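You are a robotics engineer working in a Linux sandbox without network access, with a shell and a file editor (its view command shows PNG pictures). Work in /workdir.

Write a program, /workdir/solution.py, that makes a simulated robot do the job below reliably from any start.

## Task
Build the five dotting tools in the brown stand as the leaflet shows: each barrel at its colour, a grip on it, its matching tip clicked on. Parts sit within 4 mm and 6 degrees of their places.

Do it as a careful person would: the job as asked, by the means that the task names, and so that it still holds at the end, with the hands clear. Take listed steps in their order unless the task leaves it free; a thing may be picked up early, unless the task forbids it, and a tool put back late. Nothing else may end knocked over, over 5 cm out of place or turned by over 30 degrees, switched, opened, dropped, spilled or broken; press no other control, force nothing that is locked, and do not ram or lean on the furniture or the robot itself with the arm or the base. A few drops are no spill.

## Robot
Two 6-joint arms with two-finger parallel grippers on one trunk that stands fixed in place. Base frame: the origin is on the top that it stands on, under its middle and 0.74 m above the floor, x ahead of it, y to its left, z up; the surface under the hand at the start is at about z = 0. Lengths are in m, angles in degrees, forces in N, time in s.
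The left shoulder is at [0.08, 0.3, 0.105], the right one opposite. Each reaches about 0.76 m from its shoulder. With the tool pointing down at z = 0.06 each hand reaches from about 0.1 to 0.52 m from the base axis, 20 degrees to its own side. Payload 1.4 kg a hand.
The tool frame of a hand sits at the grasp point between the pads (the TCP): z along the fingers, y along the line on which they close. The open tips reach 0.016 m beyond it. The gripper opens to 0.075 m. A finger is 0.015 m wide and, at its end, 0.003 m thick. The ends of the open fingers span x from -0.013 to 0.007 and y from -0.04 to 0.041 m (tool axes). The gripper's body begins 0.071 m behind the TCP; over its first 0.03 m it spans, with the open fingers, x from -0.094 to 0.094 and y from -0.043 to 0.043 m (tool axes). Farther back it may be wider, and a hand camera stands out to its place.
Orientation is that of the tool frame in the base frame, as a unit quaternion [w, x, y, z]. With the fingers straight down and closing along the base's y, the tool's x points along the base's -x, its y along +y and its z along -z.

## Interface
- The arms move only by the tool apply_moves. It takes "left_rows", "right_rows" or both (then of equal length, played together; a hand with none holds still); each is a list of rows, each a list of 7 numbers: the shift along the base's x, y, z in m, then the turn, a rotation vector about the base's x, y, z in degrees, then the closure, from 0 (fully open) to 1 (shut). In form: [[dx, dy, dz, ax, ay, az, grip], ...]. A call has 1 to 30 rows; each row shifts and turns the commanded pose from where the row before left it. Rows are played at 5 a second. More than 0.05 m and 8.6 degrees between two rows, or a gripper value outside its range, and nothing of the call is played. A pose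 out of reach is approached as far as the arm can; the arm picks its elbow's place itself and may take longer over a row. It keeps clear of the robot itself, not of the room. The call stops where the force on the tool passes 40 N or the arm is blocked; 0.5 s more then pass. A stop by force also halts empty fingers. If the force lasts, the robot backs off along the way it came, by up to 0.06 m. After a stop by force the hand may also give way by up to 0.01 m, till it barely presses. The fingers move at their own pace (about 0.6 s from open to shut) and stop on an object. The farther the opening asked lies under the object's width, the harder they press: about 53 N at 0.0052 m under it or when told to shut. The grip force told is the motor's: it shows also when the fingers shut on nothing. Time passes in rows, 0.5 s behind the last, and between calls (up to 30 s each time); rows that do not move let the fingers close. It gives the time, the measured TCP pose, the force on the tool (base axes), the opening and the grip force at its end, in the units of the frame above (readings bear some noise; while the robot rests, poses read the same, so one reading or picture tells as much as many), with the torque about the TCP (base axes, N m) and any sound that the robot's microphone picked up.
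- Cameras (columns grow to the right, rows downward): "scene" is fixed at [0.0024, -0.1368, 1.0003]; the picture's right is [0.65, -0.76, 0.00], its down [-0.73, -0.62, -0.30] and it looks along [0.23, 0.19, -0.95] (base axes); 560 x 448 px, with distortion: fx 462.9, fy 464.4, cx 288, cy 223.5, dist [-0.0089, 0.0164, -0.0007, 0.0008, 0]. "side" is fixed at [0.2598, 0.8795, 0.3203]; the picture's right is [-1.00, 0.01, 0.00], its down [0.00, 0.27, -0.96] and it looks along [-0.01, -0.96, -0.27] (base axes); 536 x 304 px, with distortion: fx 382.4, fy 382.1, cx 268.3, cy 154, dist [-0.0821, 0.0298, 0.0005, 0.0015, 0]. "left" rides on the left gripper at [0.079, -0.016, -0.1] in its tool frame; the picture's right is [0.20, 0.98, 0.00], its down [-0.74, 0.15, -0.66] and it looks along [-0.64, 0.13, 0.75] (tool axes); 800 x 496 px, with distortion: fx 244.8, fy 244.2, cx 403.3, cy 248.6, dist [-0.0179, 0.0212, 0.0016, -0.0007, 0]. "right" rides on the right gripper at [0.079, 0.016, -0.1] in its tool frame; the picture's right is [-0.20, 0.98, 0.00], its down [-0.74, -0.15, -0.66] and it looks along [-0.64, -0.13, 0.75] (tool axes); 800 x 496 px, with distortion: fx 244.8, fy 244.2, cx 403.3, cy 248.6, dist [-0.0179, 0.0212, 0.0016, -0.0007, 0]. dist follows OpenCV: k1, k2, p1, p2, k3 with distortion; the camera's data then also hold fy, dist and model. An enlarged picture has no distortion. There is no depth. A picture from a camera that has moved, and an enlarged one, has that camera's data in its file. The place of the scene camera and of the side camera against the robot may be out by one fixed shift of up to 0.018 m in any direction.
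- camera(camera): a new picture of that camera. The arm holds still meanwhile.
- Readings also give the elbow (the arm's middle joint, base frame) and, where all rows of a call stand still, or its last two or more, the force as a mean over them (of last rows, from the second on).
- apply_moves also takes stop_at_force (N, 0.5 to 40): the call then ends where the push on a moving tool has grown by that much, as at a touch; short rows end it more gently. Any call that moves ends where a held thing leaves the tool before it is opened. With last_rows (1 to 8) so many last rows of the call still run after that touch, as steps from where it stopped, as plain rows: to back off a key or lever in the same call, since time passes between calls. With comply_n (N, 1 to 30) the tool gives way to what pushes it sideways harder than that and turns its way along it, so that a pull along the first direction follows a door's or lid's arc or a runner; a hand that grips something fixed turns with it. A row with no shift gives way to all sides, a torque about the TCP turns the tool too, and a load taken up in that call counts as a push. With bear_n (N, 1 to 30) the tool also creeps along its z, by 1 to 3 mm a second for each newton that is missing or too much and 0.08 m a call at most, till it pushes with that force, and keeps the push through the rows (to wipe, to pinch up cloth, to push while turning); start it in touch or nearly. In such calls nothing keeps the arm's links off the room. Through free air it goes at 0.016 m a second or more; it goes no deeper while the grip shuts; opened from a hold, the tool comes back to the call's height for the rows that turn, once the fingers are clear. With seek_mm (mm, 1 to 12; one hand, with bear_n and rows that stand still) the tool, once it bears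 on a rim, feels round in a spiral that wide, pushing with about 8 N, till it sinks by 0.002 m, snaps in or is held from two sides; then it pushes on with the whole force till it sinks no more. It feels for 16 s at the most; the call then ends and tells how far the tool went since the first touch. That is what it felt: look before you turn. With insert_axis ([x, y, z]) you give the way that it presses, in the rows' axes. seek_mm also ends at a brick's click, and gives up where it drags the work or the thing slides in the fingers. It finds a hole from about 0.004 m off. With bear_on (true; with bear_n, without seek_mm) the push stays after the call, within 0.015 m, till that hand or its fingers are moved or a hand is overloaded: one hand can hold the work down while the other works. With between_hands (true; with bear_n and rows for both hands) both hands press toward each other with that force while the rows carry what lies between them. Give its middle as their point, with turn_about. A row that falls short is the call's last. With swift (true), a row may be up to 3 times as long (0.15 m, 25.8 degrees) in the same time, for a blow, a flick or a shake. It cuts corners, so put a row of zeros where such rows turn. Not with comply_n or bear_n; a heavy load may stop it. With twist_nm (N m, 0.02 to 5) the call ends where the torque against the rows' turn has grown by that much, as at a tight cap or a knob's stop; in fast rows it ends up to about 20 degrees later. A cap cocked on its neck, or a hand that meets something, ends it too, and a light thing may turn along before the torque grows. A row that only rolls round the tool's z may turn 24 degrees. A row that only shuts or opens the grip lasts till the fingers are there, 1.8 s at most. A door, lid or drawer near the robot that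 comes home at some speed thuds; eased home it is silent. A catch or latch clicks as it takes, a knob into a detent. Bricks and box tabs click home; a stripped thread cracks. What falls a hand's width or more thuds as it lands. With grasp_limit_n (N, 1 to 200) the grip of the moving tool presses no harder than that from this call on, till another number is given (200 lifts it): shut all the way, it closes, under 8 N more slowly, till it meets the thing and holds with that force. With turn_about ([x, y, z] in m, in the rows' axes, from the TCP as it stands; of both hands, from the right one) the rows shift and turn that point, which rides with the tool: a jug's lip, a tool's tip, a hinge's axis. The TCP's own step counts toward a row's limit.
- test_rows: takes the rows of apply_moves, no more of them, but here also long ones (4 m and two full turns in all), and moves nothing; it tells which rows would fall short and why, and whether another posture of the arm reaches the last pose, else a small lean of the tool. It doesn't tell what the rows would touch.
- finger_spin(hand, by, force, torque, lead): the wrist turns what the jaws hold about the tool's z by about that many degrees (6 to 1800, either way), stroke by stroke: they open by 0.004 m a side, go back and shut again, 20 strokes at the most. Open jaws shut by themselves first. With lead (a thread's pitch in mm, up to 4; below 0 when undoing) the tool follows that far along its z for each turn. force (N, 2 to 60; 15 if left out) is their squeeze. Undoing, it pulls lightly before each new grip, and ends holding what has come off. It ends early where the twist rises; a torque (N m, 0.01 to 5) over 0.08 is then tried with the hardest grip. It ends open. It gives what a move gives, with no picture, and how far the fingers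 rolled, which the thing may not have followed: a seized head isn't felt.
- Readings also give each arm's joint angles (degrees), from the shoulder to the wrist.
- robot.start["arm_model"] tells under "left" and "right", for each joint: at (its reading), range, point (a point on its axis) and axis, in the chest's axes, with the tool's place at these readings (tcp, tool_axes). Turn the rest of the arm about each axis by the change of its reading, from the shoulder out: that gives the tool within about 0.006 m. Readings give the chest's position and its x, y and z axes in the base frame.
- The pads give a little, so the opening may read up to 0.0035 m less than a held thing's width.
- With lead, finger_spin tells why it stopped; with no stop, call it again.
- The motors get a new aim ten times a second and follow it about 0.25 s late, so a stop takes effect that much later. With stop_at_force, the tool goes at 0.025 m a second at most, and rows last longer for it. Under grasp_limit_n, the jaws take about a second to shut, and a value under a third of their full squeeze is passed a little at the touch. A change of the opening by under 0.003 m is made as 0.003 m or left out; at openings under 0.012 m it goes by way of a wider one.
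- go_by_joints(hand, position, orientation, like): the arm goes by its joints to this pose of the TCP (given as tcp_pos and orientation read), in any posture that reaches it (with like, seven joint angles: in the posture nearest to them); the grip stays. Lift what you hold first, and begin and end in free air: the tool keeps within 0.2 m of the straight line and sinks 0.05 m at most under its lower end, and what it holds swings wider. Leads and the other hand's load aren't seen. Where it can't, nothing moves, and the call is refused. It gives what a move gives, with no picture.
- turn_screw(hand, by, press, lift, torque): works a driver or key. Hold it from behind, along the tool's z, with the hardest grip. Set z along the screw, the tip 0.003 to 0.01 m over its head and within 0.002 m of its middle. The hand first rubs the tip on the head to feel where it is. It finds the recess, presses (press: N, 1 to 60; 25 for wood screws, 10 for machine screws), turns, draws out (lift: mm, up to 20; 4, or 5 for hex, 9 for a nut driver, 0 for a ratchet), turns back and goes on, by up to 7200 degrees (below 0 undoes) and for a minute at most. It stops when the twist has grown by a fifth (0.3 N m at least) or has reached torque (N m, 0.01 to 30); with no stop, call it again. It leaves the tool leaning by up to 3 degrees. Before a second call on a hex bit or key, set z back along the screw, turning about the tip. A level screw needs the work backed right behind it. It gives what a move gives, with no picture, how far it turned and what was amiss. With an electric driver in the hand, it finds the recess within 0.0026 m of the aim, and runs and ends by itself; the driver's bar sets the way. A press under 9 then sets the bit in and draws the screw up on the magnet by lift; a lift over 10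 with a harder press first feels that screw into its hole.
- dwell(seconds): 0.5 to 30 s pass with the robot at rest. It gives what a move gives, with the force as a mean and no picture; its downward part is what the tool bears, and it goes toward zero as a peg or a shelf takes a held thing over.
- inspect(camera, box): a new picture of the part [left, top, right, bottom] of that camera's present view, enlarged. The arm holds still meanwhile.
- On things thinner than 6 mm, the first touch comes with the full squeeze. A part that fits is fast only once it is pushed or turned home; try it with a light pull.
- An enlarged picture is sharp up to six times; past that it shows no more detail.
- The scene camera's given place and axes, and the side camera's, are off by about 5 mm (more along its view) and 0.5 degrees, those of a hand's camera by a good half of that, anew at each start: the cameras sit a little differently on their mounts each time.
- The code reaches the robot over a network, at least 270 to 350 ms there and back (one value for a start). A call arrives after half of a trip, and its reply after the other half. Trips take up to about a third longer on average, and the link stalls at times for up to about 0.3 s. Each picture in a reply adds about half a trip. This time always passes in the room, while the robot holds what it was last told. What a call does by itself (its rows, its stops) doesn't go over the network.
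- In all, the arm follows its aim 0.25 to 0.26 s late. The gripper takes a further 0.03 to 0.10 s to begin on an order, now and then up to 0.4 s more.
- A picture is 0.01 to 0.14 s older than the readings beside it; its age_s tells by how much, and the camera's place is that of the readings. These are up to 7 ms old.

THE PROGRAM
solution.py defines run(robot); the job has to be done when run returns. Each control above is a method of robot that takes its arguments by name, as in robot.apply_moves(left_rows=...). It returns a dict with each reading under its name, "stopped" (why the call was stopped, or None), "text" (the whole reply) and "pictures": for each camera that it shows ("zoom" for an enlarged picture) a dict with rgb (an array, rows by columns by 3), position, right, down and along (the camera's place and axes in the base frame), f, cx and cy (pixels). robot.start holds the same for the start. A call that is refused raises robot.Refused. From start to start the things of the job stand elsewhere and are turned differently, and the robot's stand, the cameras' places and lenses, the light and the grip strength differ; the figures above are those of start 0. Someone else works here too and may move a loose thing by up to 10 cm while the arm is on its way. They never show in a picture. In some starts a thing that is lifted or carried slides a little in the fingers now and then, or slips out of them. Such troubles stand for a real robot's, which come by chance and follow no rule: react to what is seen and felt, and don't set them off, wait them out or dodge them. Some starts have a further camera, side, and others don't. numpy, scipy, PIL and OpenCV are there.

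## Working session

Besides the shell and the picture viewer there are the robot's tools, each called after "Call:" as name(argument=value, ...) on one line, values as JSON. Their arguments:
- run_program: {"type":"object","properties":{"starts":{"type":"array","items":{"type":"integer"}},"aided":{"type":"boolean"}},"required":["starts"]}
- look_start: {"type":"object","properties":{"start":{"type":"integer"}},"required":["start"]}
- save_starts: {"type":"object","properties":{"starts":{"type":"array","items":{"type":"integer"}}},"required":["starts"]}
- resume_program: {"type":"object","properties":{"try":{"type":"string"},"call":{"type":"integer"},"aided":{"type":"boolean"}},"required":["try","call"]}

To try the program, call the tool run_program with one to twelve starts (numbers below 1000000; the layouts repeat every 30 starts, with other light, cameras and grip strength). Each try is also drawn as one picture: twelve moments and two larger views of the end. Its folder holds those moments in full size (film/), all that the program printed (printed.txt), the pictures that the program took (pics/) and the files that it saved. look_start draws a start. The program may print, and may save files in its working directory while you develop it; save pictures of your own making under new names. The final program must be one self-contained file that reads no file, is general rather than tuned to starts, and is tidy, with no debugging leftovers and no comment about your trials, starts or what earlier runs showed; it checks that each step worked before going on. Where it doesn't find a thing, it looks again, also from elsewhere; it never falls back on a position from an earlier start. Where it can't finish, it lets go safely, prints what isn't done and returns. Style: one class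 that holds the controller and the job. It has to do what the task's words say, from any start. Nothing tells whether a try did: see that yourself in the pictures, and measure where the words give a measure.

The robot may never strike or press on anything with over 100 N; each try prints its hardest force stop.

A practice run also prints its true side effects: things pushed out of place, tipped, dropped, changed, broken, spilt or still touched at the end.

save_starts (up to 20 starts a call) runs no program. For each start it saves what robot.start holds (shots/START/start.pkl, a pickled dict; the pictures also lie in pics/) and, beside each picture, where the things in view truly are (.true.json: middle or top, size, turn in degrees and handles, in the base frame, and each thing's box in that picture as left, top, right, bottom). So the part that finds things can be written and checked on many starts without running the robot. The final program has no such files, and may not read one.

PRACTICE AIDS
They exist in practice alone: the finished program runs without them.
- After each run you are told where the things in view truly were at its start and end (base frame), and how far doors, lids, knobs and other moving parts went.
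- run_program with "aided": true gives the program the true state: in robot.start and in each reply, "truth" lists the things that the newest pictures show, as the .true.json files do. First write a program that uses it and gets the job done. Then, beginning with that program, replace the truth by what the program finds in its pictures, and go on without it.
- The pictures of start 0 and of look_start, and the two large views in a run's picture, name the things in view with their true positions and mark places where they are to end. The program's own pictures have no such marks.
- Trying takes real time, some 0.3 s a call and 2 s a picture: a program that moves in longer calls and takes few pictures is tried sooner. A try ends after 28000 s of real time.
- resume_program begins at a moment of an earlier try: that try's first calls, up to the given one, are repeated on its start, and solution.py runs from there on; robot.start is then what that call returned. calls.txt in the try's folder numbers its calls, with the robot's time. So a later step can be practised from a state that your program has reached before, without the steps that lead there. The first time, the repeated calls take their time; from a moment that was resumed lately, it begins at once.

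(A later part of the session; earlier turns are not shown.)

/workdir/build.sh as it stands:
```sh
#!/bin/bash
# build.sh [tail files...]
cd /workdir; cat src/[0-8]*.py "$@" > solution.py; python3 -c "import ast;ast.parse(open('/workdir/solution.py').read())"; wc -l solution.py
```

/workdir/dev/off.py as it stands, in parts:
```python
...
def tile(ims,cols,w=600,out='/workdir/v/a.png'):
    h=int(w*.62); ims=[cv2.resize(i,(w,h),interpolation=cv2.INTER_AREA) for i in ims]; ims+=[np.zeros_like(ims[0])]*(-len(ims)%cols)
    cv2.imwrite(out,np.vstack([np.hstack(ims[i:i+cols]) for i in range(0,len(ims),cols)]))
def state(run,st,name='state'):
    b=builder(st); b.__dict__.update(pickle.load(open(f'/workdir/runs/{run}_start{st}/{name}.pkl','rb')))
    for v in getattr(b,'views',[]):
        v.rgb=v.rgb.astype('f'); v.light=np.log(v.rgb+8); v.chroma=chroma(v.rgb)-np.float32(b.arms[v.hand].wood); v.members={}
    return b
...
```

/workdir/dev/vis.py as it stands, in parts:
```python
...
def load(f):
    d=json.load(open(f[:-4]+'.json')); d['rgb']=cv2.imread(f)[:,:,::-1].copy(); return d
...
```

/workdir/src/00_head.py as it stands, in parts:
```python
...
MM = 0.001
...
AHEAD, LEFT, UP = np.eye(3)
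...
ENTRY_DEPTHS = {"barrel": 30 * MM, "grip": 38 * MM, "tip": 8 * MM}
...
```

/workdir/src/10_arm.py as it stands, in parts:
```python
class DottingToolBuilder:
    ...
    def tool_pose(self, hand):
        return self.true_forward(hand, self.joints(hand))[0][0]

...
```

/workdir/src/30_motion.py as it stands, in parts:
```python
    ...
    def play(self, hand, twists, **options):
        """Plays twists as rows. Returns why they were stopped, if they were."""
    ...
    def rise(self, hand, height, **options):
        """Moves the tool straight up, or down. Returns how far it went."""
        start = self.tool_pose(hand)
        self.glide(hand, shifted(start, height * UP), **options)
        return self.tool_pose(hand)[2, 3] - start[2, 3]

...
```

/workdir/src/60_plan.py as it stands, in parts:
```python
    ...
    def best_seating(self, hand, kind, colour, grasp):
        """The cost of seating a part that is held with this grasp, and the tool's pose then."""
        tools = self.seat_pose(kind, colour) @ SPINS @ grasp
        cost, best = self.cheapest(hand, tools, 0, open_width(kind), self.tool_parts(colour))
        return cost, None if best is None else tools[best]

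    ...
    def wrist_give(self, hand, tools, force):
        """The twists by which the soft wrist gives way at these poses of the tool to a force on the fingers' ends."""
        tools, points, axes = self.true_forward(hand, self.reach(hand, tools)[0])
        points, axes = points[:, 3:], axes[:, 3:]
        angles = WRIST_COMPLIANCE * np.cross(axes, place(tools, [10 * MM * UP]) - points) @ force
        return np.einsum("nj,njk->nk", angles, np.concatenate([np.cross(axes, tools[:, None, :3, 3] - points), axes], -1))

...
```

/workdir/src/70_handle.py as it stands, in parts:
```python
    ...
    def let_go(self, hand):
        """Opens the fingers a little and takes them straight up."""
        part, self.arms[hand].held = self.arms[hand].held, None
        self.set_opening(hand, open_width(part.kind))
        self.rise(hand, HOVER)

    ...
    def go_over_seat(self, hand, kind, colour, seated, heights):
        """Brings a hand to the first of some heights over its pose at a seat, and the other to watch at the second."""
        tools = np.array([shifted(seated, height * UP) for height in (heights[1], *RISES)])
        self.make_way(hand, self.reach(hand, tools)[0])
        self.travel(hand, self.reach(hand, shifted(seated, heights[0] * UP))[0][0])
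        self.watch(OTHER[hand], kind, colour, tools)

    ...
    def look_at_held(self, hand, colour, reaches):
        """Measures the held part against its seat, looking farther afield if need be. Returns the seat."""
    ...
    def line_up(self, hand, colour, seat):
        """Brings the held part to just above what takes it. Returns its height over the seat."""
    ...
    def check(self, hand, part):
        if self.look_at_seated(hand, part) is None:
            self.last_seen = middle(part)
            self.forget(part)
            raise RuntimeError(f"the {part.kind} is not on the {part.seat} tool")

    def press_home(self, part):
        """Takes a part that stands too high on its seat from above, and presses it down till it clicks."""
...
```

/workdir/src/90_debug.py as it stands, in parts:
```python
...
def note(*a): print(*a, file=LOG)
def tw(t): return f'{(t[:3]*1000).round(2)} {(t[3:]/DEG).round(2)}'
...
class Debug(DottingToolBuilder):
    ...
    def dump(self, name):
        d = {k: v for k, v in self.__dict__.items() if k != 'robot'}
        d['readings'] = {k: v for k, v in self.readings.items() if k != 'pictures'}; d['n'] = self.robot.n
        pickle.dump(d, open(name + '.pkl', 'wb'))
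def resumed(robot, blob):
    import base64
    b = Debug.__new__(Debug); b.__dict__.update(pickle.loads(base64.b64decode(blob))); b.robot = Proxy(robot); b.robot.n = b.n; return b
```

View /workdir/start0/pics/000_scene.png

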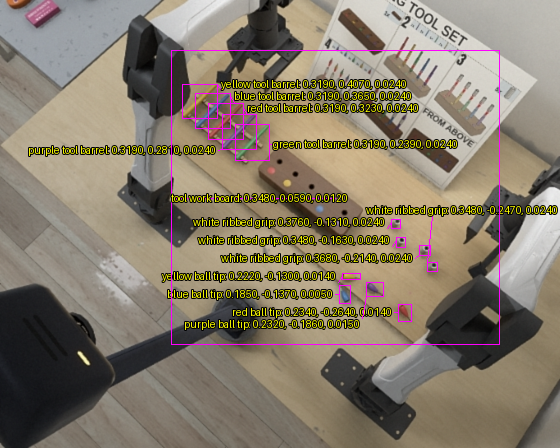

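```bash
cd /workdir && ls runs/015_start0 | head -50 | tr '\n' ' '; grep -n "ADVANCE\|SETBACK" runs/015_start0/notes.txt | head -30; awk '/ADVANCE tip green call 116/{f=1} f{print; n++} n>45{exit}' runs/015_start0/notes.txt | cut -c1-260
```

```text
calls.txt film film.png fit001.jpg fit002.jpg fit003.jpg fit004.jpg fit005.jpg fit006.jpg fit007.jpg fit008.jpg fit009.jpg fit010.jpg fit011.jpg fit012.jpg fit013.jpg fit014.jpg fit015.jpg fit016.jpg fit017.jpg fit018.jpg fit019.jpg fit020.jpg fit021.jpg fit022.jpg fit023.jpg fit024.jpg fit025.jpg fit026.jpg fit027.jpg fit028.jpg fit029.jpg fit030.jpg fit031.jpg fit032.jpg fit033.jpg fit034.jpg fit035.jpg fit036.jpg fit037.jpg fit038.jpg fit039.jpg fit040.jpg fit041.jpg fit042.jpg fit043.jpg fit044.jpg fit045.jpg fit046.jpg fit047.jpg 29:ADVANCE barrel green call 45
41:ADVANCE barrel green call 54
61:ADVANCE grip green call 73
73:ADVANCE grip green call 82
99:ADVANCE tip green call 107
111:ADVANCE tip green call 116
153:SETBACK the tip does not go onto the green tool
155:ADVANCE tip green call 158
199:SETBACK the tip does not go onto the green tool
201:ADVANCE tip green call 202
251:SETBACK the tip does not go onto the green tool
253:ADVANCE tip green call 252
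306:SETBACK the tip does not go onto the green tool
308:ADVANCE tip green call 305
314:SETBACK the tip and its seat on the green tool were not made out
315:ADVANCE tip green call 310
320:SETBACK the tip and its seat on the green tool were not made out
321:ADVANCE tip green call 314
326:SETBACK the tip and its seat on the green tool were not made out
327:ADVANCE barrel red call 318
339:    note('ADVANCE', kind, colour, 'call', self.robot.n); self.dump(f'st{self.robot.n}'); super().advance(kind, colour)
ADVANCE tip green call 116
  #117 t=187.5 r n=19 d=[ 76.  388.2  85.6] w=[ 92.5 -50.9  11.5] g=1.00  p [308.   55.3 167.3] F [1.4, 2.1, 0.8] o 0.0127 53.1  
  #118 t=190.5 l n=10 d=[ 17.5 -67.   15. ] w=[-10.1  -5.4 -59.3] g=0.00  p [303.5 108.2 190.7] F [-2.2, -0.9, -1.8] o 0.075 0.0  
    fit18 pics [119, 120] ['tip', 'barrel'] support [[0.86, 0.96], [0.93, 0.98]] [-0.2   1.12  1.19] [-0.12 -0.18  0.03] | [ 1.24  1.82 -0.57] [ 0.11 -0.15  0.01] | [-0.51  1.69  0.4 ] [0.36 0.43 0.  ] 0.4s
  >> off [ 0.68  2.6  25.33] tilt [-0.35  0.11] seat [316.21  60.61 122.98] [ 0.5  -0.35] sup [[0.86, 0.96], [0.93, 0.98]] sd [0.49 0.45 0.18]
  #121 t=193.3 r n=2 d=[ -0.6  -2.3 -15.4] w=[0.1 0.4 0. ] g=1.00  p [307.5  52.3 151.8] F [-1.5, -2.4, 0.2] o 0.0127 53.1  
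    fit19 pics [122, 123] ['tip', 'barrel'] support [[0.71, 0.98], [0.9, 0.95]] [0.89 0.08 1.23] [-0.07 -0.21  0.12] | [-0.4  -0.31  0.04] [-0.23  0.27  0.02] | [ 0.71 -0.77  0.31] [ 0.34  0.39 -0.  ] 0.4s
  >> off [-1.08  0.42 10.68] tilt [0.21 0.17] seat [317.68  59.18 122.9 ] [ 0.46 -0.33] sup [[0.71, 0.98], [0.9, 0.95]] sd [0.42 0.37 0.17]
  #124 t=196.0 r n=1 d=[ 1.  -0.4 -0.8] w=[ 0.2 -0.2 -0. ] g=1.00  p [308.   51.9 150.7] F [1.1, 2.5, 0.7] o 0.0127 53.0  
    fit20 pics [125, 126] ['tip', 'barrel'] support [[0.48, 0.7], [0.91, 1.0]] [ 0.49 -0.12  0.91] [ 0.01 -0.22  0.04] | [-0.38 -0.42 -0.65] [ 0.06 -0.15 -0.  ] | [-1.3   0.34 -0.13] [ 0.37  0.38 -0.  ] 0.3s
  >> off [-0.42 -0.03  9.39] tilt [0.07 0.14] seat [317.14  58.8  122.46] [ 0.46 -0.37] sup [[0.48, 0.7], [0.91, 1.0]] sd [0.48 0.42 0.23]
  #127 t=198.7 r n=2 d=[ 0.   0.1 -4.4] w=[-0.  0.  0.] g=1.00  p [308.4  52.  149. ] F [-0.5, 0.2, 1.7] o 0.0127 53.0  
    fit21 pics [128, 129] ['tip', 'barrel'] support [[0.62, 0.93], [0.87, 0.85]] [0.45 0.07 1.04] [-0.03 -0.27  0.03] | [0.1  0.58 0.8 ] [ 0.05 -0.03  0.03] | [-1.07  0.86 -0.59] [0.05 0.57 0.  ] 0.4s
  >> off [ 0.05 -0.05  9.07] tilt [-0.31 -0.66] seat [317.16  59.51 122.  ] [ 0.65 -0.05] sup [[0.62, 0.93], [0.87, 0.85]] sd [0.51 0.45 0.26]
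  #130 t=201.3 r n=1 d=[-0.1 -0.1  5.4] w=[0. 0. 0.] g=1.00  p [308.5  52.4 151.7] F [0.0, 0.5, -1.2] o 0.0127 52.5  
  #131 t=202.4 r n=1 d=[-0.1 -0.2 -1.6] w=[-0.3  0.1  0. ] g=1.00  p [308.4  51.5 151.1] F [0.2, 1.4, 0.4] o 0.0127 53.0  
    fit22 pics [132, 133] ['tip', 'barrel'] support [[0.67, 0.74], [0.9, 1.0]] [0.32 0.18 1.16] [-0.02 -0.25  0.02] | [-0.12 -0.2  -0.33] [ 0.02 -0.01 -0.01] | [-1.32 -0.13  0.26] [ 0.35  0.4  -0.  ] 0.4s
  >> off [0.41 0.05 9.88] tilt [ 0.04 -0.04] seat [316.66  58.74 122.85] [ 0.48 -0.35] sup [[0.67, 0.74], [0.9, 1.0]] sd [0.47 0.4  0.22]
  #134 t=205.2 r n=2 d=[ 0.   0.1 -4.9] w=[-0.  0.  0.] g=1.00  p [308.3  52.5 148.7] F [0.4, -0.3, 1.9] o 0.0127 52.8  
    fit23 pics [135, 136] ['tip', 'barrel'] support [[0.63, 0.97], [0.86, 1.0]] [-0.03  0.33  0.74] [-0.01 -0.21 -0.01] | [-0.06 -0.04  0.05] [-0.19  0.14  0.01] | [-0.97  0.94  0.01] [-0.09  0.64  0.  ] 0.3s
  >> off [ 0.05 -0.08  7.91] tilt [-0.29 -0.76] seat [316.9  59.8 122.6] [0.71 0.1 ] sup [[0.63, 0.97], [0.86, 1.0]] sd [0.56 0.49 0.33]
  #137 t=207.8 r n=1 d=[-0.1 -0.1  5.9] w=[0. 0. 0.] g=1.00  p [308.3  51.5 151.4] F [0.0, 0.1, -1.8] o 0.0127 52.7  
  #138 t=208.9 r n=1 d=[ 0.   1.2 -0.4] w=[-0.3  0.   0. ] g=1.00  p [308.1  52.8 151.9] F [1.6, 1.6, -0.6] o 0.0127 53.4  
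    fit24 pics [139, 140] ['tip', 'barrel'] support [[0.69, 0.89], [0.85, 0.98]] [-0.26  0.96  1.16] [-0.1 -0.2 -0. ] | [0.43 0.33 0.14] [-0.05  0.27 -0.01] | [-1.77  0.81  0.28] [ 0.37  0.41 -0.  ] 0.4s
  >> off [ 1.27  0.36 10.84] tilt [0.23 0.51] seat [315.96  59.95 122.87] [ 0.48 -0.37] sup [[0.69, 0.89], [0.85, 0.98]] sd [0.43 0.38 0.18]
  #141 t=211.5 r n=1 d=[-1.3 -0.4 -1. ] w=[ 0.5 -0.2  0. ] g=1.00  p [306.9  52.4 150. ] F [1.2, 2.6, 0.9] o 0.0127 53.0  
    fit25 pics [142, 143] ['tip', 'barrel'] support [[0.6, 0.9], [0.86, 0.79]] [-0.06  0.48  1.22] [-0.08 -0.2  -0.02] | [-0.07 -0.33 -0.27] [ 0.15 -0.09 -0.02] | [-0.73  0.36 -0.22] [ 0.36  0.38 -0.  ] 0.4s
  >> off [-0.   -0.08  9.2 ] tilt [0.16 0.35] seat [315.97  59.61 122.37] [ 0.46 -0.36] sup [[0.6, 0.9], [0.86, 0.79]] sd [0.49 0.42 0.26]
  #144 t=214.5 r n=2 d=[ 0.   0.1 -4.2] w=[-0.  0.  0.] g=1.00  p [307.4  53.1 148.8] F [-0.3, -0.4, 2.6] o 0.0127 53.0  
    fit26 pics [145, 146] ['tip', 'barrel'] support [[0.64, 0.78], [0.85, 1.0]] [-0.15  0.72  0.89] [-0.04 -0.2   0.01] | [-0.    0.22  0.2 ] [-0.04 -0.03  0.02] | [-0.55  0.95 -0.19] [-0.05  0.54  0.  ] 0.4s
  >> off [ 0.02 -0.06  8.31] tilt [-0.3  -0.62] seat [316.46  60.6  122.39] [0.62 0.05] sup [[0.64, 0.78], [0.85, 1.0]] sd [0.56 0.48 0.32]
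  #147 t=217.2 r n=1 d=[-0.1 -0.1  5.2] w=[0. 0. 0.] g=1.00  p [306.1  52.7 151. ] F [0.4, -0.1, -1.7] o 0.0127 52.7  
  #148 t=218.3 r n=1 d=[ 1.3  0.6 -0.3] w=[-0.1  0.1  0. ] g=1.00  p [308.  53. 152.] F [-1.2, -1.8, -0.1] o 0.0127 53.5  
    fit27 pics [149, 150] ['tip', 'barrel'] support [[0.69, 0.98], [0.88, 0.98]] [0.64 0.43 1.12] [-0.09 -0.19  0.11] | [0.13 0.09 0.12] [ 0.13 -0.12 -0.01] | [ 0.1  -0.61  0.18] [ 0.32  0.4  -0.  ] 0.4s
  >> off [-0.17  1.14 11.12] tilt [-0.05 -0.08] seat [317.36  59.41 122.77] [ 0.47 -0.31] sup [[0.69, 0.98], [0.88, 0.98]] sd [0.43 0.38 0.17]
  #151 t=220.9 r n=1 d=[ 0.2 -1.1 -1.1] w=[-0.1  0.1  0. ] g=1.00  p [308.3  51.7 149.9] F [-1.7, -2.4, -0.1] o 0.0127 53.1  
    fit28 pics [152, 153] ['tip', 'barrel'] support [[0.56, 0.9], [0.78, 0.61]] [ 1.45 -0.14  1.4 ] [-0.21 -0.18  0.17] | [0.4  0.16 0.57] [-0.3   0.49 -0.02] | [-0.09  0.42 -0.36] [0.31 0.4  0.  ] 0.4s
  >> off [-0.19  0.11 10.13] tilt [0.52 0.43] seat [318.04  59.23 122.23] [ 0.47 -0.31] sup [[0.56, 0.9], [0.78, 0.61]] sd [0.47 0.41 0.22]
  #154 t=223.7 r n=2 d=[ 0.   0.1 -5.2] w=[-0.  0.  0.] g=1.00  p [308.9  53.4 148.5] F [0.2, -1.5, 2.3] o 0.0127 53.4  
    fit29 pics [155, 156] ['tip', 'barrel'] support [[0.62, 1.0], [0.83, 1.0]] [0.63 0.16 0.83] [ 0.01 -0.28  0.09] | [-0.48 -0.34 -0.64] [ 0.39 -0.5   0.01] | [-1.39  0.91 -0.  ] [-0.35  0.71  0.  ] 0.4s
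  >> off [ 0.03 -0.01  7.92] tilt [-0.71 -1.26] seat [317.99  60.72 122.58] [0.78 0.35] sup [[0.62, 1.0], [0.83, 1.0]] sd [0.56 0.49 0.33]
  #157 t=226.2 r n=1 d=[-0.1 -0.1  6.2] w=[0. 0. 0.] g=1.00  p [309.1  51.7 150.1] F [0.8, 0.2, -1.0] o 0.0127 53.3  
SETBACK the tip does not go onto the green tool
  #158 t=227.9 r n=4 d=[-0.6 -0.9 55.3] w=[ 0. -0.  0.] g=1.00  p [308.7  51.5 205.5] F [-0.3, -0.7, -1.9] o 0.0127 53.0  
ADVANCE tip green call 158
  #159 t=229.4 r n=3 d=[  0.    1.8 -38.6] w=[-0.4 -0.4  0.3] g=1.00  p [308.5  51.9 168.6] F [0.9, 1.9, 0.5] o 0.0127 53.2  
```

```bash
cd /workdir && cat m.py dev/off.py; ls start0/pics; python3 -c "
import json
d=json.load(open('shots/0/pics/000_scene.true.json')) if __import__('os').path.exists('shots/0/pics/000_scene.true.json') else None
print(json.dumps(d)[:1500])"; ls shots | head -40 | tr '\n' ' '
```

```text
#!/usr/bin/env python3
"""montage: m.py out cols height files..."""
import sys, cv2, numpy as np, os
out, cols, h = sys.argv[1], int(sys.argv[2]), int(sys.argv[3])
ims=[]
for f in sys.argv[4:]:
    im=cv2.imread(f); im=cv2.resize(im,(int(im.shape[1]*h/im.shape[0]),h),interpolation=cv2.INTER_AREA if h<im.shape[0] else cv2.INTER_CUBIC)
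    cv2.putText(im,os.path.basename(f)[:-4],(4,16),0,0.5,(0,0,255),1)
    ims.append(im)
rows=[np.hstack(ims[i:i+cols]) for i in range(0,len(ims),cols)]
W=max(r.shape[1] for r in rows)
cv2.imwrite(out,np.vstack([np.pad(r,((0,0),(0,W-r.shape[1]),(0,0))) for r in rows]))
import glob,pickle,json,sys,time
exec(''.join(open(f).read() for f in sorted(glob.glob('/workdir/src/[0-8]*.py'))))
np.set_printoptions(precision=2,suppress=True,linewidth=200)
def loadpic(f):
    d=json.load(open(f[:-4]+'.json')); d['rgb']=cv2.imread(f)[:,:,::-1].copy(); return d
def builder(start):
    return DottingToolBuilder(Record(start=pickle.load(open(f'/workdir/shots/{start}/start.pkl','rb'))))
def zooms(d,b):
    log=[json.loads(l) for l in open(d+'/log.jsonl')]; zs=[l for l in log if l['call']=='inspect']
    for f,l in zip(sorted(glob.glob(d+'/pics/*_zoom.png')),zs):
        b.readings.update(l['r']); yield l['args']['camera'],loadpic(f)
def overlay(b,view,bodies,k=1):
    o=cv2.resize(view.rgb[:,:,::-1].astype('uint8'),None,fx=k,fy=k,interpolation=cv2.INTER_CUBIC)
    for body in bodies:
        for e in b.edges(view,body):
            for p in e.pixels: cv2.circle(o,tuple(((p+.5)*k*8-4).astype(int).tolist()),8,(0,255,255) if e.look!='dark' else (255,0,255),-1,cv2.LINE_AA,3)
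    return o
def tile(ims,cols,w=600,out='/workdir/v/a.png'):
    h=int(w*.62); ims=[cv2.resize(i,(w,h),interpolation=cv2.INTER_AREA) for i in ims]; ims+=[np.zeros_like(ims[0])]*(-len(ims)%cols)
    cv2.imwrite(out,np.vstack([np.hstack(ims[i:i+cols]) for i in range(0,len(ims),cols)]))
def state(run,st,name='state'):
    b=builder(st); b.__dict__.update(pickle.load(open(f'/workdir/runs/{run}_start{st}/{name}.pkl','rb')))
    for v in getattr(b,'views',[]):
        v.rgb=v.rgb.astype('f'); v.light=np.log(v.rgb+8); v.chroma=chroma(v.rgb)-np.float32(b.arms[v.hand].wood); v.members={}
    return b
def truth(st):
    T={}
    for f in glob.glob(f'/workdir/shots/{st}/pics/*.true.json'):
        for t in json.load(open(f))['things']: T[(t['name'],tuple(t['centre']))]=t
    return list(T.values())
def truepart(t):
    n=t['name']; kind=[k for k in PROFILES if k in n][0]; col=n.split()[0]
    ti=t['tilt']*DEG; y=(t['yaw']-(90 if kind=='barrel' else 0))*DEG
    ax=np.array([np.sin(ti)*np.cos(y),np.sin(ti)*np.sin(y),np.cos(ti)])
    return Record(kind=kind,colour=col,sightings=[],seat=None,pose=pose_along(ax,t['centre']-ax*t['size'][2]/2))
def trueparts(st): return [truepart(t) for t in truth(st) if any(k in t['name'] for k in PROFILES)]
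000_left.json
000_left.png
000_right.json
000_right.png
000_scene.json
000_scene.png
000_side.json
000_side.png
{"time_s": 0.0, "things": [{"name": "red tool barrel", "centre": [0.319, 0.323, 0.024], "size": [0.011, 0.011, 0.112], "yaw": 90.0, "tilt": 90, "foot_top_z": [0.019, 0.03], "box": [208, 103, 243, 139]}, {"name": "white ribbed grip", "centre": [0.376, -0.131, 0.024], "size": [0.014, 0.014, 0.03], "yaw": -54.0, "tilt": 0, "foot_top_z": [0.009, 0.039], "box": [391, 219, 400, 228]}, {"name": "yellow tool barrel", "centre": [0.319, 0.407, 0.024], "size": [0.011, 0.011, 0.112], "yaw": 90.0, "tilt": 90, "foot_top_z": [0.019, 0.03], "box": [182, 84, 217, 118]}, {"name": "white ribbed grip", "centre": [0.348, -0.163, 0.024], "size": [0.014, 0.014, 0.03], "yaw": -90.0, "tilt": 0, "foot_top_z": [0.009, 0.039], "box": [396, 237, 405, 247]}, {"name": "green tool barrel", "centre": [0.319, 0.239, 0.024], "size": [0.011, 0.011, 0.112], "yaw": 90.0, "tilt": 90, "foot_top_z": [0.019, 0.03], "box": [235, 124, 269, 160]}, {"name": "white ribbed grip", "centre": [0.368, -0.214, 0.024], "size": [0.014, 0.014, 0.03], "yaw": 72.0, "tilt": 0, "foot_top_z": [0.009, 0.039], "box": [419, 245, 430, 255]}, {"name": "blue tool barrel", "centre": [0.319, 0.365, 0.024], "size": [0.011, 0.011, 0.112], "yaw": 90.0, "tilt": 90, "foot_top_z": [0.019, 0.03], "box": [195, 93, 230, 128]}, {"name": "white ribbed grip", "centre": [0.348, -0.247, 0.024], "size": [0.014, 0.014, 0.03], "yaw": -90.0, "tilt": 0, "foot_top_z": [0.009, 0.039], "box": [427, 262, 437, 271]}, {"name": "purple tool barrel", "centre": [0.319, 0
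0 1 10 11 12 13 14 15 16 17 18 19 2 20 21 22 23 24 25 26 27 28 29 3 4 5 6 7 8 9 
```

```bash
cd /workdir && cat > res.sh <<'EOF'
#!/bin/bash
# res.sh state.pkl script.py : dev build that resumes from a pickled state
cd /workdir
python3 - "$1" > /tmp/blob.py <<'PY'
import sys,base64
print('BLOB = %r' % base64.b64encode(open(sys.argv[1],'rb').read()).decode())
PY
./build.sh src/90_debug.py /tmp/blob.py "$2"
EOF
chmod +x res.sh; ls -la runs/015_start0/st116.pkl; sed -n 114,120p runs/015_start0/calls.txt | cut -c1-200
cat > dev/q1.py <<'EOF'
def run(robot):
    b = resumed(robot, BLOB)
    try:
        hand, colour = 'right', 'green'
        part = b.arms[hand].held
        seated = b.best_seating(hand, part.kind, colour, np.linalg.inv(b.arms[hand].in_hand))[1]
        entry = ENTRY_DEPTHS[part.kind]
        b.go_over_seat(hand, part.kind, colour, seated, (entry + 18 * MM, entry + 2 * MM))
        seat = b.look_at_held(hand, colour, (6 * MM, 14 * MM))
        depth = b.line_up(hand, colour, seat) - entry + 3 * MM
        b.rise(hand, -depth, step=3 * MM)
        b.look_at_held(hand, colour, (4 * MM, 8 * MM))
        b.dump(f'st{b.robot.n}')
        give = b.wrist_give(hand, b.tool_pose(hand), 2 * UP)[0]
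        note('give', tw(give))
        for k in range(3):
            b.play(hand, np.tile(np.r_[-give] / 2 - np.r_[0, 0, 0.5 * MM, 0, 0, 0], (2, 1)))
            b.look_at_held(hand, colour, (4 * MM, 8 * MM))
        b.play(hand, np.tile(give * 3 / 4 + np.r_[0, 0, 0.5 * MM, 0, 0, 0], (4, 1)))
        b.look_at_held(hand, colour, (4 * MM, 8 * MM))
        part.seat = colour
        b.let_go(hand)
        b.check(hand, part)
        b.dump(f'st{b.robot.n}')
        b.press_home(part)
        b.dump(f'st{b.robot.n}')
    except Exception: note(traceback.format_exc()); print(traceback.format_exc())
EOF
./res.sh runs/015_start0/st116.pkl dev/q1.py
```

```text
-rw-r--r-- 1 agent agent 47528 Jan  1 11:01 runs/015_start0/st116.pkl
114 180.1 s apply_moves
115 181.7 s apply_moves
116 182.1 s inspect
117 187.5 s apply_moves
118 190.5 s apply_moves
119 190.9 s inspect
120 191.4 s inspect
1653 solution.py
```

Call:
resume_program(try="015_start0", call=116)

```text
start 0: the program ran to its end; ended at 253 s after 45 calls; force stops 0; side effects: none; picture: runs/016_start0/film.png
truly, at the start (base frame, m): red tool barrel middle [0.319, 0.323, 0.024], turned 90.0 degrees; white ribbed grip middle [0.376, -0.131, 0.024], turned -54.0 degrees; yellow tool barrel middle [0.319, 0.407, 0.024], turned 90.0 degrees; white ribbed grip middle [0.348, -0.163, 0.024], turned -90.0 degrees; green tool barrel middle [0.319, 0.239, 0.024], turned 90.0 degrees; white ribbed grip middle [0.368, -0.214, 0.024], turned 72.0 degrees; blue tool barrel middle [0.319, 0.365, 0.024], turned 90.0 degrees; white ribbed grip middle [0.348, -0.247, 0.024], turned -90.0 degrees; purple tool barrel middle [0.319, 0.281, 0.024], turned 90.0 degrees; white ribbed grip middle [0.37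, -0.358, 0.007], turned 13.0 degrees; red ball tip middle [0.234, -0.264, 0.014], turned -106.0 degrees; yellow ball tip middle [0.222, -0.13, 0.014], turned -55.0 degrees; green ball tip middle [0.235, -0.33, 0.014], turned 75.0 degrees; blue ball tip middle [0.185, -0.137, 0.005], turned 147.0 degrees; purple ball tip middle [0.232, -0.186, 0.015], turned -85.0 degrees; tool work board middle [0.348, 0.059, 0.012], turned -90.0 degrees
truly, at the end (base frame, m): red tool barrel middle [0.319, 0.323, 0.024], turned 90.0 degrees; white ribbed grip middle [0.315, 0.059, 0.108], turned -92.0 degrees; yellow tool barrel middle [0.319, 0.407, 0.024], turned 90.0 degrees; white ribbed grip middle [0.348, -0.163, 0.024], turned -90.0 degrees; green tool barrel middle [0.314, 0.059, 0.075], turned -20.0 degrees; white ribbed grip middle [0.368, -0.214, 0.024], turned 72.0 degrees; blue tool barrel middle [0.319, 0.365, 0.024], turned 90.0 degrees; white ribbed grip middle [0.348, -0.247, 0.024], turned -90.0 degrees; purple tool barrel middle [0.319, 0.281, 0.024], turned 90.0 degrees; white ribbed grip middle [0.37, -0.358, 0.007], turned 13.0 degrees; red ball tip middle [0.232, -0.264, 0.014], turned -155.0 degrees; yellow ball tip middle [0.221, -0.131, 0.014], turned -93.0 degrees; green ball tip middle [0.313, 0.059, 0.143], turned 111.0 degrees; blue ball tip middle [0.185, -0.137, 0.005], turned 147.0 degrees; purple ball tip middle [0.231, -0.187, 0.015], turned -131.0 degrees; brown tool stand middle [0.308, 0.059, 0.029], turned -90.0 degrees
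```

```bash
cd /workdir && grep -v "^    fit" runs/016_start0/notes.txt | cut -c1-250
```

```text
  #117 t=187.4 r n=19 d=[ 76.  388.2  85.6] w=[ 92.5 -50.9  11.5] g=1.00  p [308.3  54.1 167.8] F [0.8, 0.7, 1.1] o 0.0127 52.9  
  #118 t=190.4 l n=10 d=[ 17.3 -66.8  14.8] w=[-10.   -5.3 -59.4] g=0.00  p [302.7 107.9 190.2] F [-1.7, 0.3, -0.4] o 0.075 0.0  
  >> off [ 1.37  1.56 26.55] tilt [-0.5  -0.01] seat [316.2   60.13 122.93] [ 0.51 -0.32] sup [[0.88, 0.96], [0.93, 1.0]] sd [0.5  0.45 0.18]
  #121 t=193.2 r n=2 d=[ -1.2  -1.2 -16.6] w=[-0.   0.5  0. ] g=1.00  p [306.9  53.3 150.4] F [-0.3, 0.2, 1.0] o 0.0127 52.9  
  >> off [-0.08  0.47  9.44] tilt [0.39 0.32] seat [315.7   59.73 122.51] [ 0.43 -0.37] sup [[0.53, 0.68], [0.9, 1.0]] sd [0.48 0.42 0.23]
  #124 t=196.1 r n=2 d=[ 0.   0.1 -4.5] w=[-0.  0.  0.] g=1.00  p [307.9  54.  149. ] F [0.4, 0.4, 1.6] o 0.0127 52.9  
  >> off [0.04 0.01 8.23] tilt [-0.18 -0.89] seat [316.74  61.09 122.24] [0.69 0.36] sup [[0.59, 0.96], [0.89, 0.96]] sd [0.59 0.49 0.34]
give [2.96 4.2  9.85] [ 2.18 -1.44 -0.06]
  #127 t=199.0 r n=2 d=[ -3.   -4.2 -10.8] w=[-2.2  1.4  0.1] g=1.00  p [306.5  53.2 146.8] F [0.5, 1.0, 2.3] o 0.0127 53.2  
  >> off [-0.   -0.07  6.4 ] tilt [ 0.55 -0.55] seat [315.79  60.79 122.59] [0.26 0.23] sup [[0.62, 1.0], [0.72, 1.0]] sd [0.56 0.49 0.31]
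  #130 t=201.9 r n=2 d=[ -3.   -4.2 -10.8] w=[-2.2  1.4  0.1] g=1.00  p [306.5  54.  145.6] F [0.2, -0.6, 4.9] o 0.0127 53.1  
  >> off [0.01 0.01 4.92] tilt [ 0.73 -0.58] seat [315.76  61.44 122.59] [0.42 0.51] sup [[0.64, 1.0], [0.74, 1.0]] sd [0.54 0.48 0.29]
  #133 t=204.7 r n=2 d=[ -3.   -4.2 -10.8] w=[-2.2  1.4  0.1] g=1.00  p [306.6  53.7 144.5] F [0.4, 1.7, 7.1] o 0.0127 52.6  
  >> off [0.01 0.02 3.97] tilt [ 0.77 -0.68] seat [315.9   61.   122.59] [0.42 0.5 ] sup [[0.63, 0.91], [0.75, 1.0]] sd [0.56 0.48 0.3 ]
  #136 t=208.0 r n=4 d=[ 8.9 12.6 31.5] w=[ 6.5 -4.3 -0.2] g=1.00  p [306.9  53.8 147. ] F [1.2, 1.4, 0.8] o 0.0127 53.2  
  >> off [ 0.06 -0.02  6.45] tilt [ 0.34 -1.  ] seat [316.13  61.36 122.59] [0.39 0.32] sup [[0.63, 0.92], [0.74, 0.99]] sd [0.56 0.49 0.32]
  #139 t=210.8 r n=1 d=[0. 0. 0.] w=[0. 0. 0.] g=0.65  p [307.1  53.8 146.8] F [-0.6, -1.3, -1.1] o 0.0258 0.1  
  #140 t=212.5 r n=4 d=[-0.6 -0.9 55.3] w=[ 0. -0.  0.] g=0.65  p [306.8  53.2 201.4] F [0.4, 0.9, -1.1] o 0.0258 0.1  
  >> off [ 0.03 -0.01  6.12] tilt [ 0.35 -1.74] seat [316.03  60.1  122.59] [0.29 0.07] sup [[0.91, 0.95], [0.91, 0.95]] sd [0.36 0.31 0.06]
  #143 t=215.6 l n=1 d=[0. 0. 0.] w=[0. 0. 0.] g=0.65  p [303.  107.9 190.4] F [-0.5, -0.1, -0.8] o 0.0265 0.0  
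  #144 t=219.5 r n=15 d=[  24.7 -383.8   20.6] w=[-18.   35.6 -51. ] g=0.65  p [ 330.3 -331.1  221.2] F [-2.3, -0.3, -3.4] o 0.0258 0.0  
  #145 t=222.8 l n=12 d=[  8.1 -46.2  15.3] w=[46.4 45.9 36.6] g=0.65  p [311.1  61.  206.6] F [-1.7, 1.8, -2.2] o 0.0265 0.0  
  #146 t=224.3 r n=1 d=[0. 0. 0.] w=[0. 0. 0.] g=0.00  p [ 330.3 -330.2  221.3] F [0.4, -0.8, -0.3] o 0.0748 0.1  
  #147 t=228.6 r n=17 d=[-78.4 306.8 -23.6] w=[ 52.6 -15.5 108.3] g=0.00  p [252.5 -25.4 198.1] F [-2.7, 0.2, -0.1] o 0.0748 0.0  
  >> off [-0.35  0.13  4.93] tilt [ 0.66 -1.4 ] seat [316.87  59.29 122.59] [0.33 0.01] sup [[0.83, 0.96], [0.77, 0.82]] sd [0.38 0.09 0.53]
  #150 t=231.8 l n=3 d=[  1.1  -0.3 -41.8] w=[0.3 0.2 0.4] g=0.65  p [311.8  61.1 164.9] F [2.5, -1.2, 1.4] o 0.0265 0.0  
  #151 t=233.4 l n=4 d=[  0.6  -0.8 -15. ] w=[-0.2 -0.3 -0. ] g=0.65  p [312.   59.8 150. ] F [1.6, -1.3, 1.3] o 0.0265 0.1  
  #152 t=234.7 l n=1 d=[0. 0. 0.] w=[0. 0. 0.] g=1.00  p [313.1  59.8 149.7] F [1.1, -1.3, 1.2] o 0.0129 52.6  
  #153 t=241.4 l n=28 d=[ 3.6  3.8 -0.1] w=[  -1.2   -1.5 -110.5] g=1.00  p [319.7  62.6 150.1] F [2.9, 1.4, 1.7] o 0.0129 53.2  
  #154 t=243.0 l n=4 d=[0. 0. 0.] w=[0. 0. 0.] g=1.00 {'bear_n': 14, 'insert_axis': [-0.0, -0.0, -1.0]} p [318.9  62.3 146. ] F [4.4, 0.6, 13.6] o 0.0129 53.1  
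  #155 t=244.7 l n=4 d=[0. 0. 0.] w=[0. 0. 0.] g=1.00 {'bear_n': 22, 'insert_axis': [-0.0, -0.0, -1.0]} p [318.9  61.8 141.7] F [3.3, 1.5, 21.5] o 0.0129 52.9  {'heard': 'snap'}
  #156 t=246.3 l n=4 d=[0. 0. 0.] w=[0. 0. 0.] g=1.00 {'bear_n': 30, 'insert_axis': [-0.0, -0.0, -1.0]} p [318.3  62.3 137.1] F [1.8, 1.8, 25.1] o 0.0129 52.8  
  #157 t=248.0 l n=4 d=[0. 0. 0.] w=[0. 0. 0.] g=1.00 {'bear_n': 1, 'insert_axis': [-0.0, -0.0, -1.0]} p [318.4  62.7 143.1] F [0.8, 2.5, 4.6] o 0.0129 53.2  
  #158 t=250.1 l n=1 d=[0. 0. 0.] w=[0. 0. 0.] g=0.65  p [317.7  65.8 143.9] F [-0.3, 2.3, -0.2] o 0.0258 0.0  
  #159 t=251.6 l n=4 d=[-0.7  0.6 54.8] w=[0. 0. 0.] g=0.65  p [315.9  68.5 166.4] F [-0.7, 2.2, -0.4] o 0.0258 0.1  {'left hand out of reach, approached as far as the arm can': 'row 3 (row 3: joint 4 at its end (1 is at the shoulder); short by 0.015
  >> off [ 0.13 -0.62  1.12] tilt [-2.59  1.13] seat [315.46  59.97 122.59] [ 0.5 -0.2] sup [[0.91, 0.95], [0.68, 0.7]] sd [0.18 0.31 0.43]
```

View /workdir/runs/016_start0/film.png

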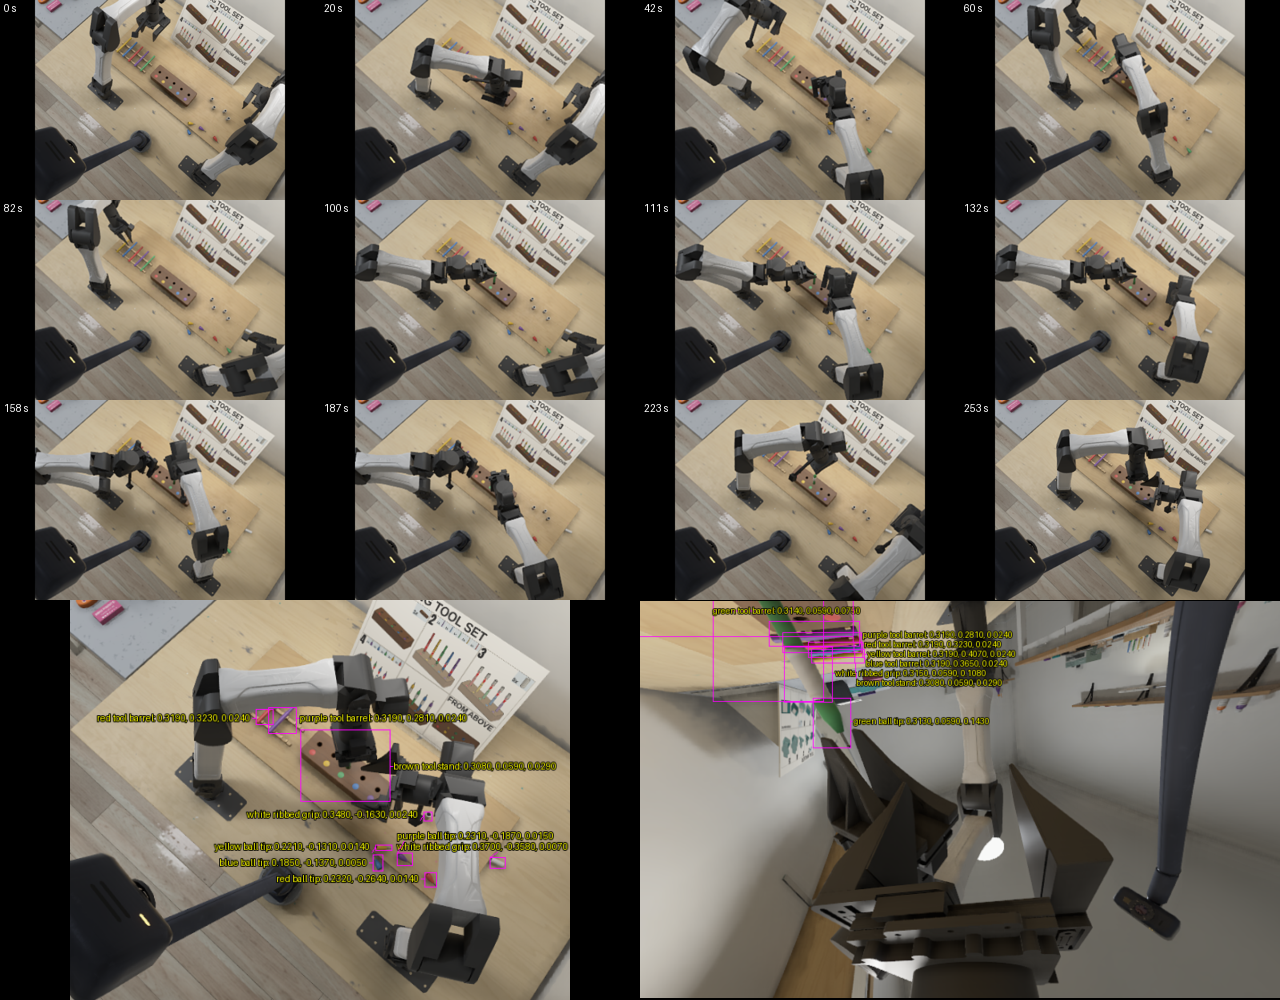

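```bash
cd /workdir && python3 -c "
import json
for t in json.load(open('shots/0/pics/000_scene.true.json'))['things']:
    if 'tip' in t['name'] or 'stand' in t['name'] or 'board' in t['name']: print(t)
"; ls runs/016_start0/pics | tail -8; cd runs/016_start0; python3 ../../m.py ../../v/a.png 2 420 $(ls pics/*_zoom.png | tail -4)
```

```text
{'name': 'red ball tip', 'centre': [0.234, -0.264, 0.014], 'size': [0.014, 0.014, 0.038], 'yaw': -106.0, 'tilt': 103, 'foot_top_z': [0.003, 0.025], 'box': [398, 304, 411, 321]}
{'name': 'yellow ball tip', 'centre': [0.222, -0.13, 0.014], 'size': [0.014, 0.014, 0.038], 'yaw': -55.0, 'tilt': 103, 'foot_top_z': [0.003, 0.025], 'box': [342, 273, 360, 279]}
{'name': 'green ball tip', 'centre': [0.235, -0.33, 0.014], 'size': [0.014, 0.014, 0.038], 'yaw': 75.0, 'tilt': 102, 'foot_top_z': [0.003, 0.025]}
{'name': 'blue ball tip', 'centre': [0.185, -0.137, 0.005], 'size': [0.014, 0.014, 0.039], 'yaw': 147.0, 'tilt': 101, 'foot_top_z': [-0.008, 0.019], 'box': [339, 285, 350, 303]}
{'name': 'purple ball tip', 'centre': [0.232, -0.186, 0.015], 'size': [0.014, 0.014, 0.04], 'yaw': -85.0, 'tilt': 100, 'foot_top_z': [0.004, 0.025], 'box': [366, 282, 383, 296]}
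{'name': 'tool work board', 'centre': [0.348, 0.059, 0.012], 'size': [0.8, 0.3, 0.024], 'yaw': -90.0, 'tilt': 0, 'foot_top_z': [0.0, 0.024], 'box': [171, 50, 499, 344]}
178_zoom.json
178_zoom.png
179_zoom.json
179_zoom.png
192_zoom.json
192_zoom.png
193_zoom.json
193_zoom.png
```

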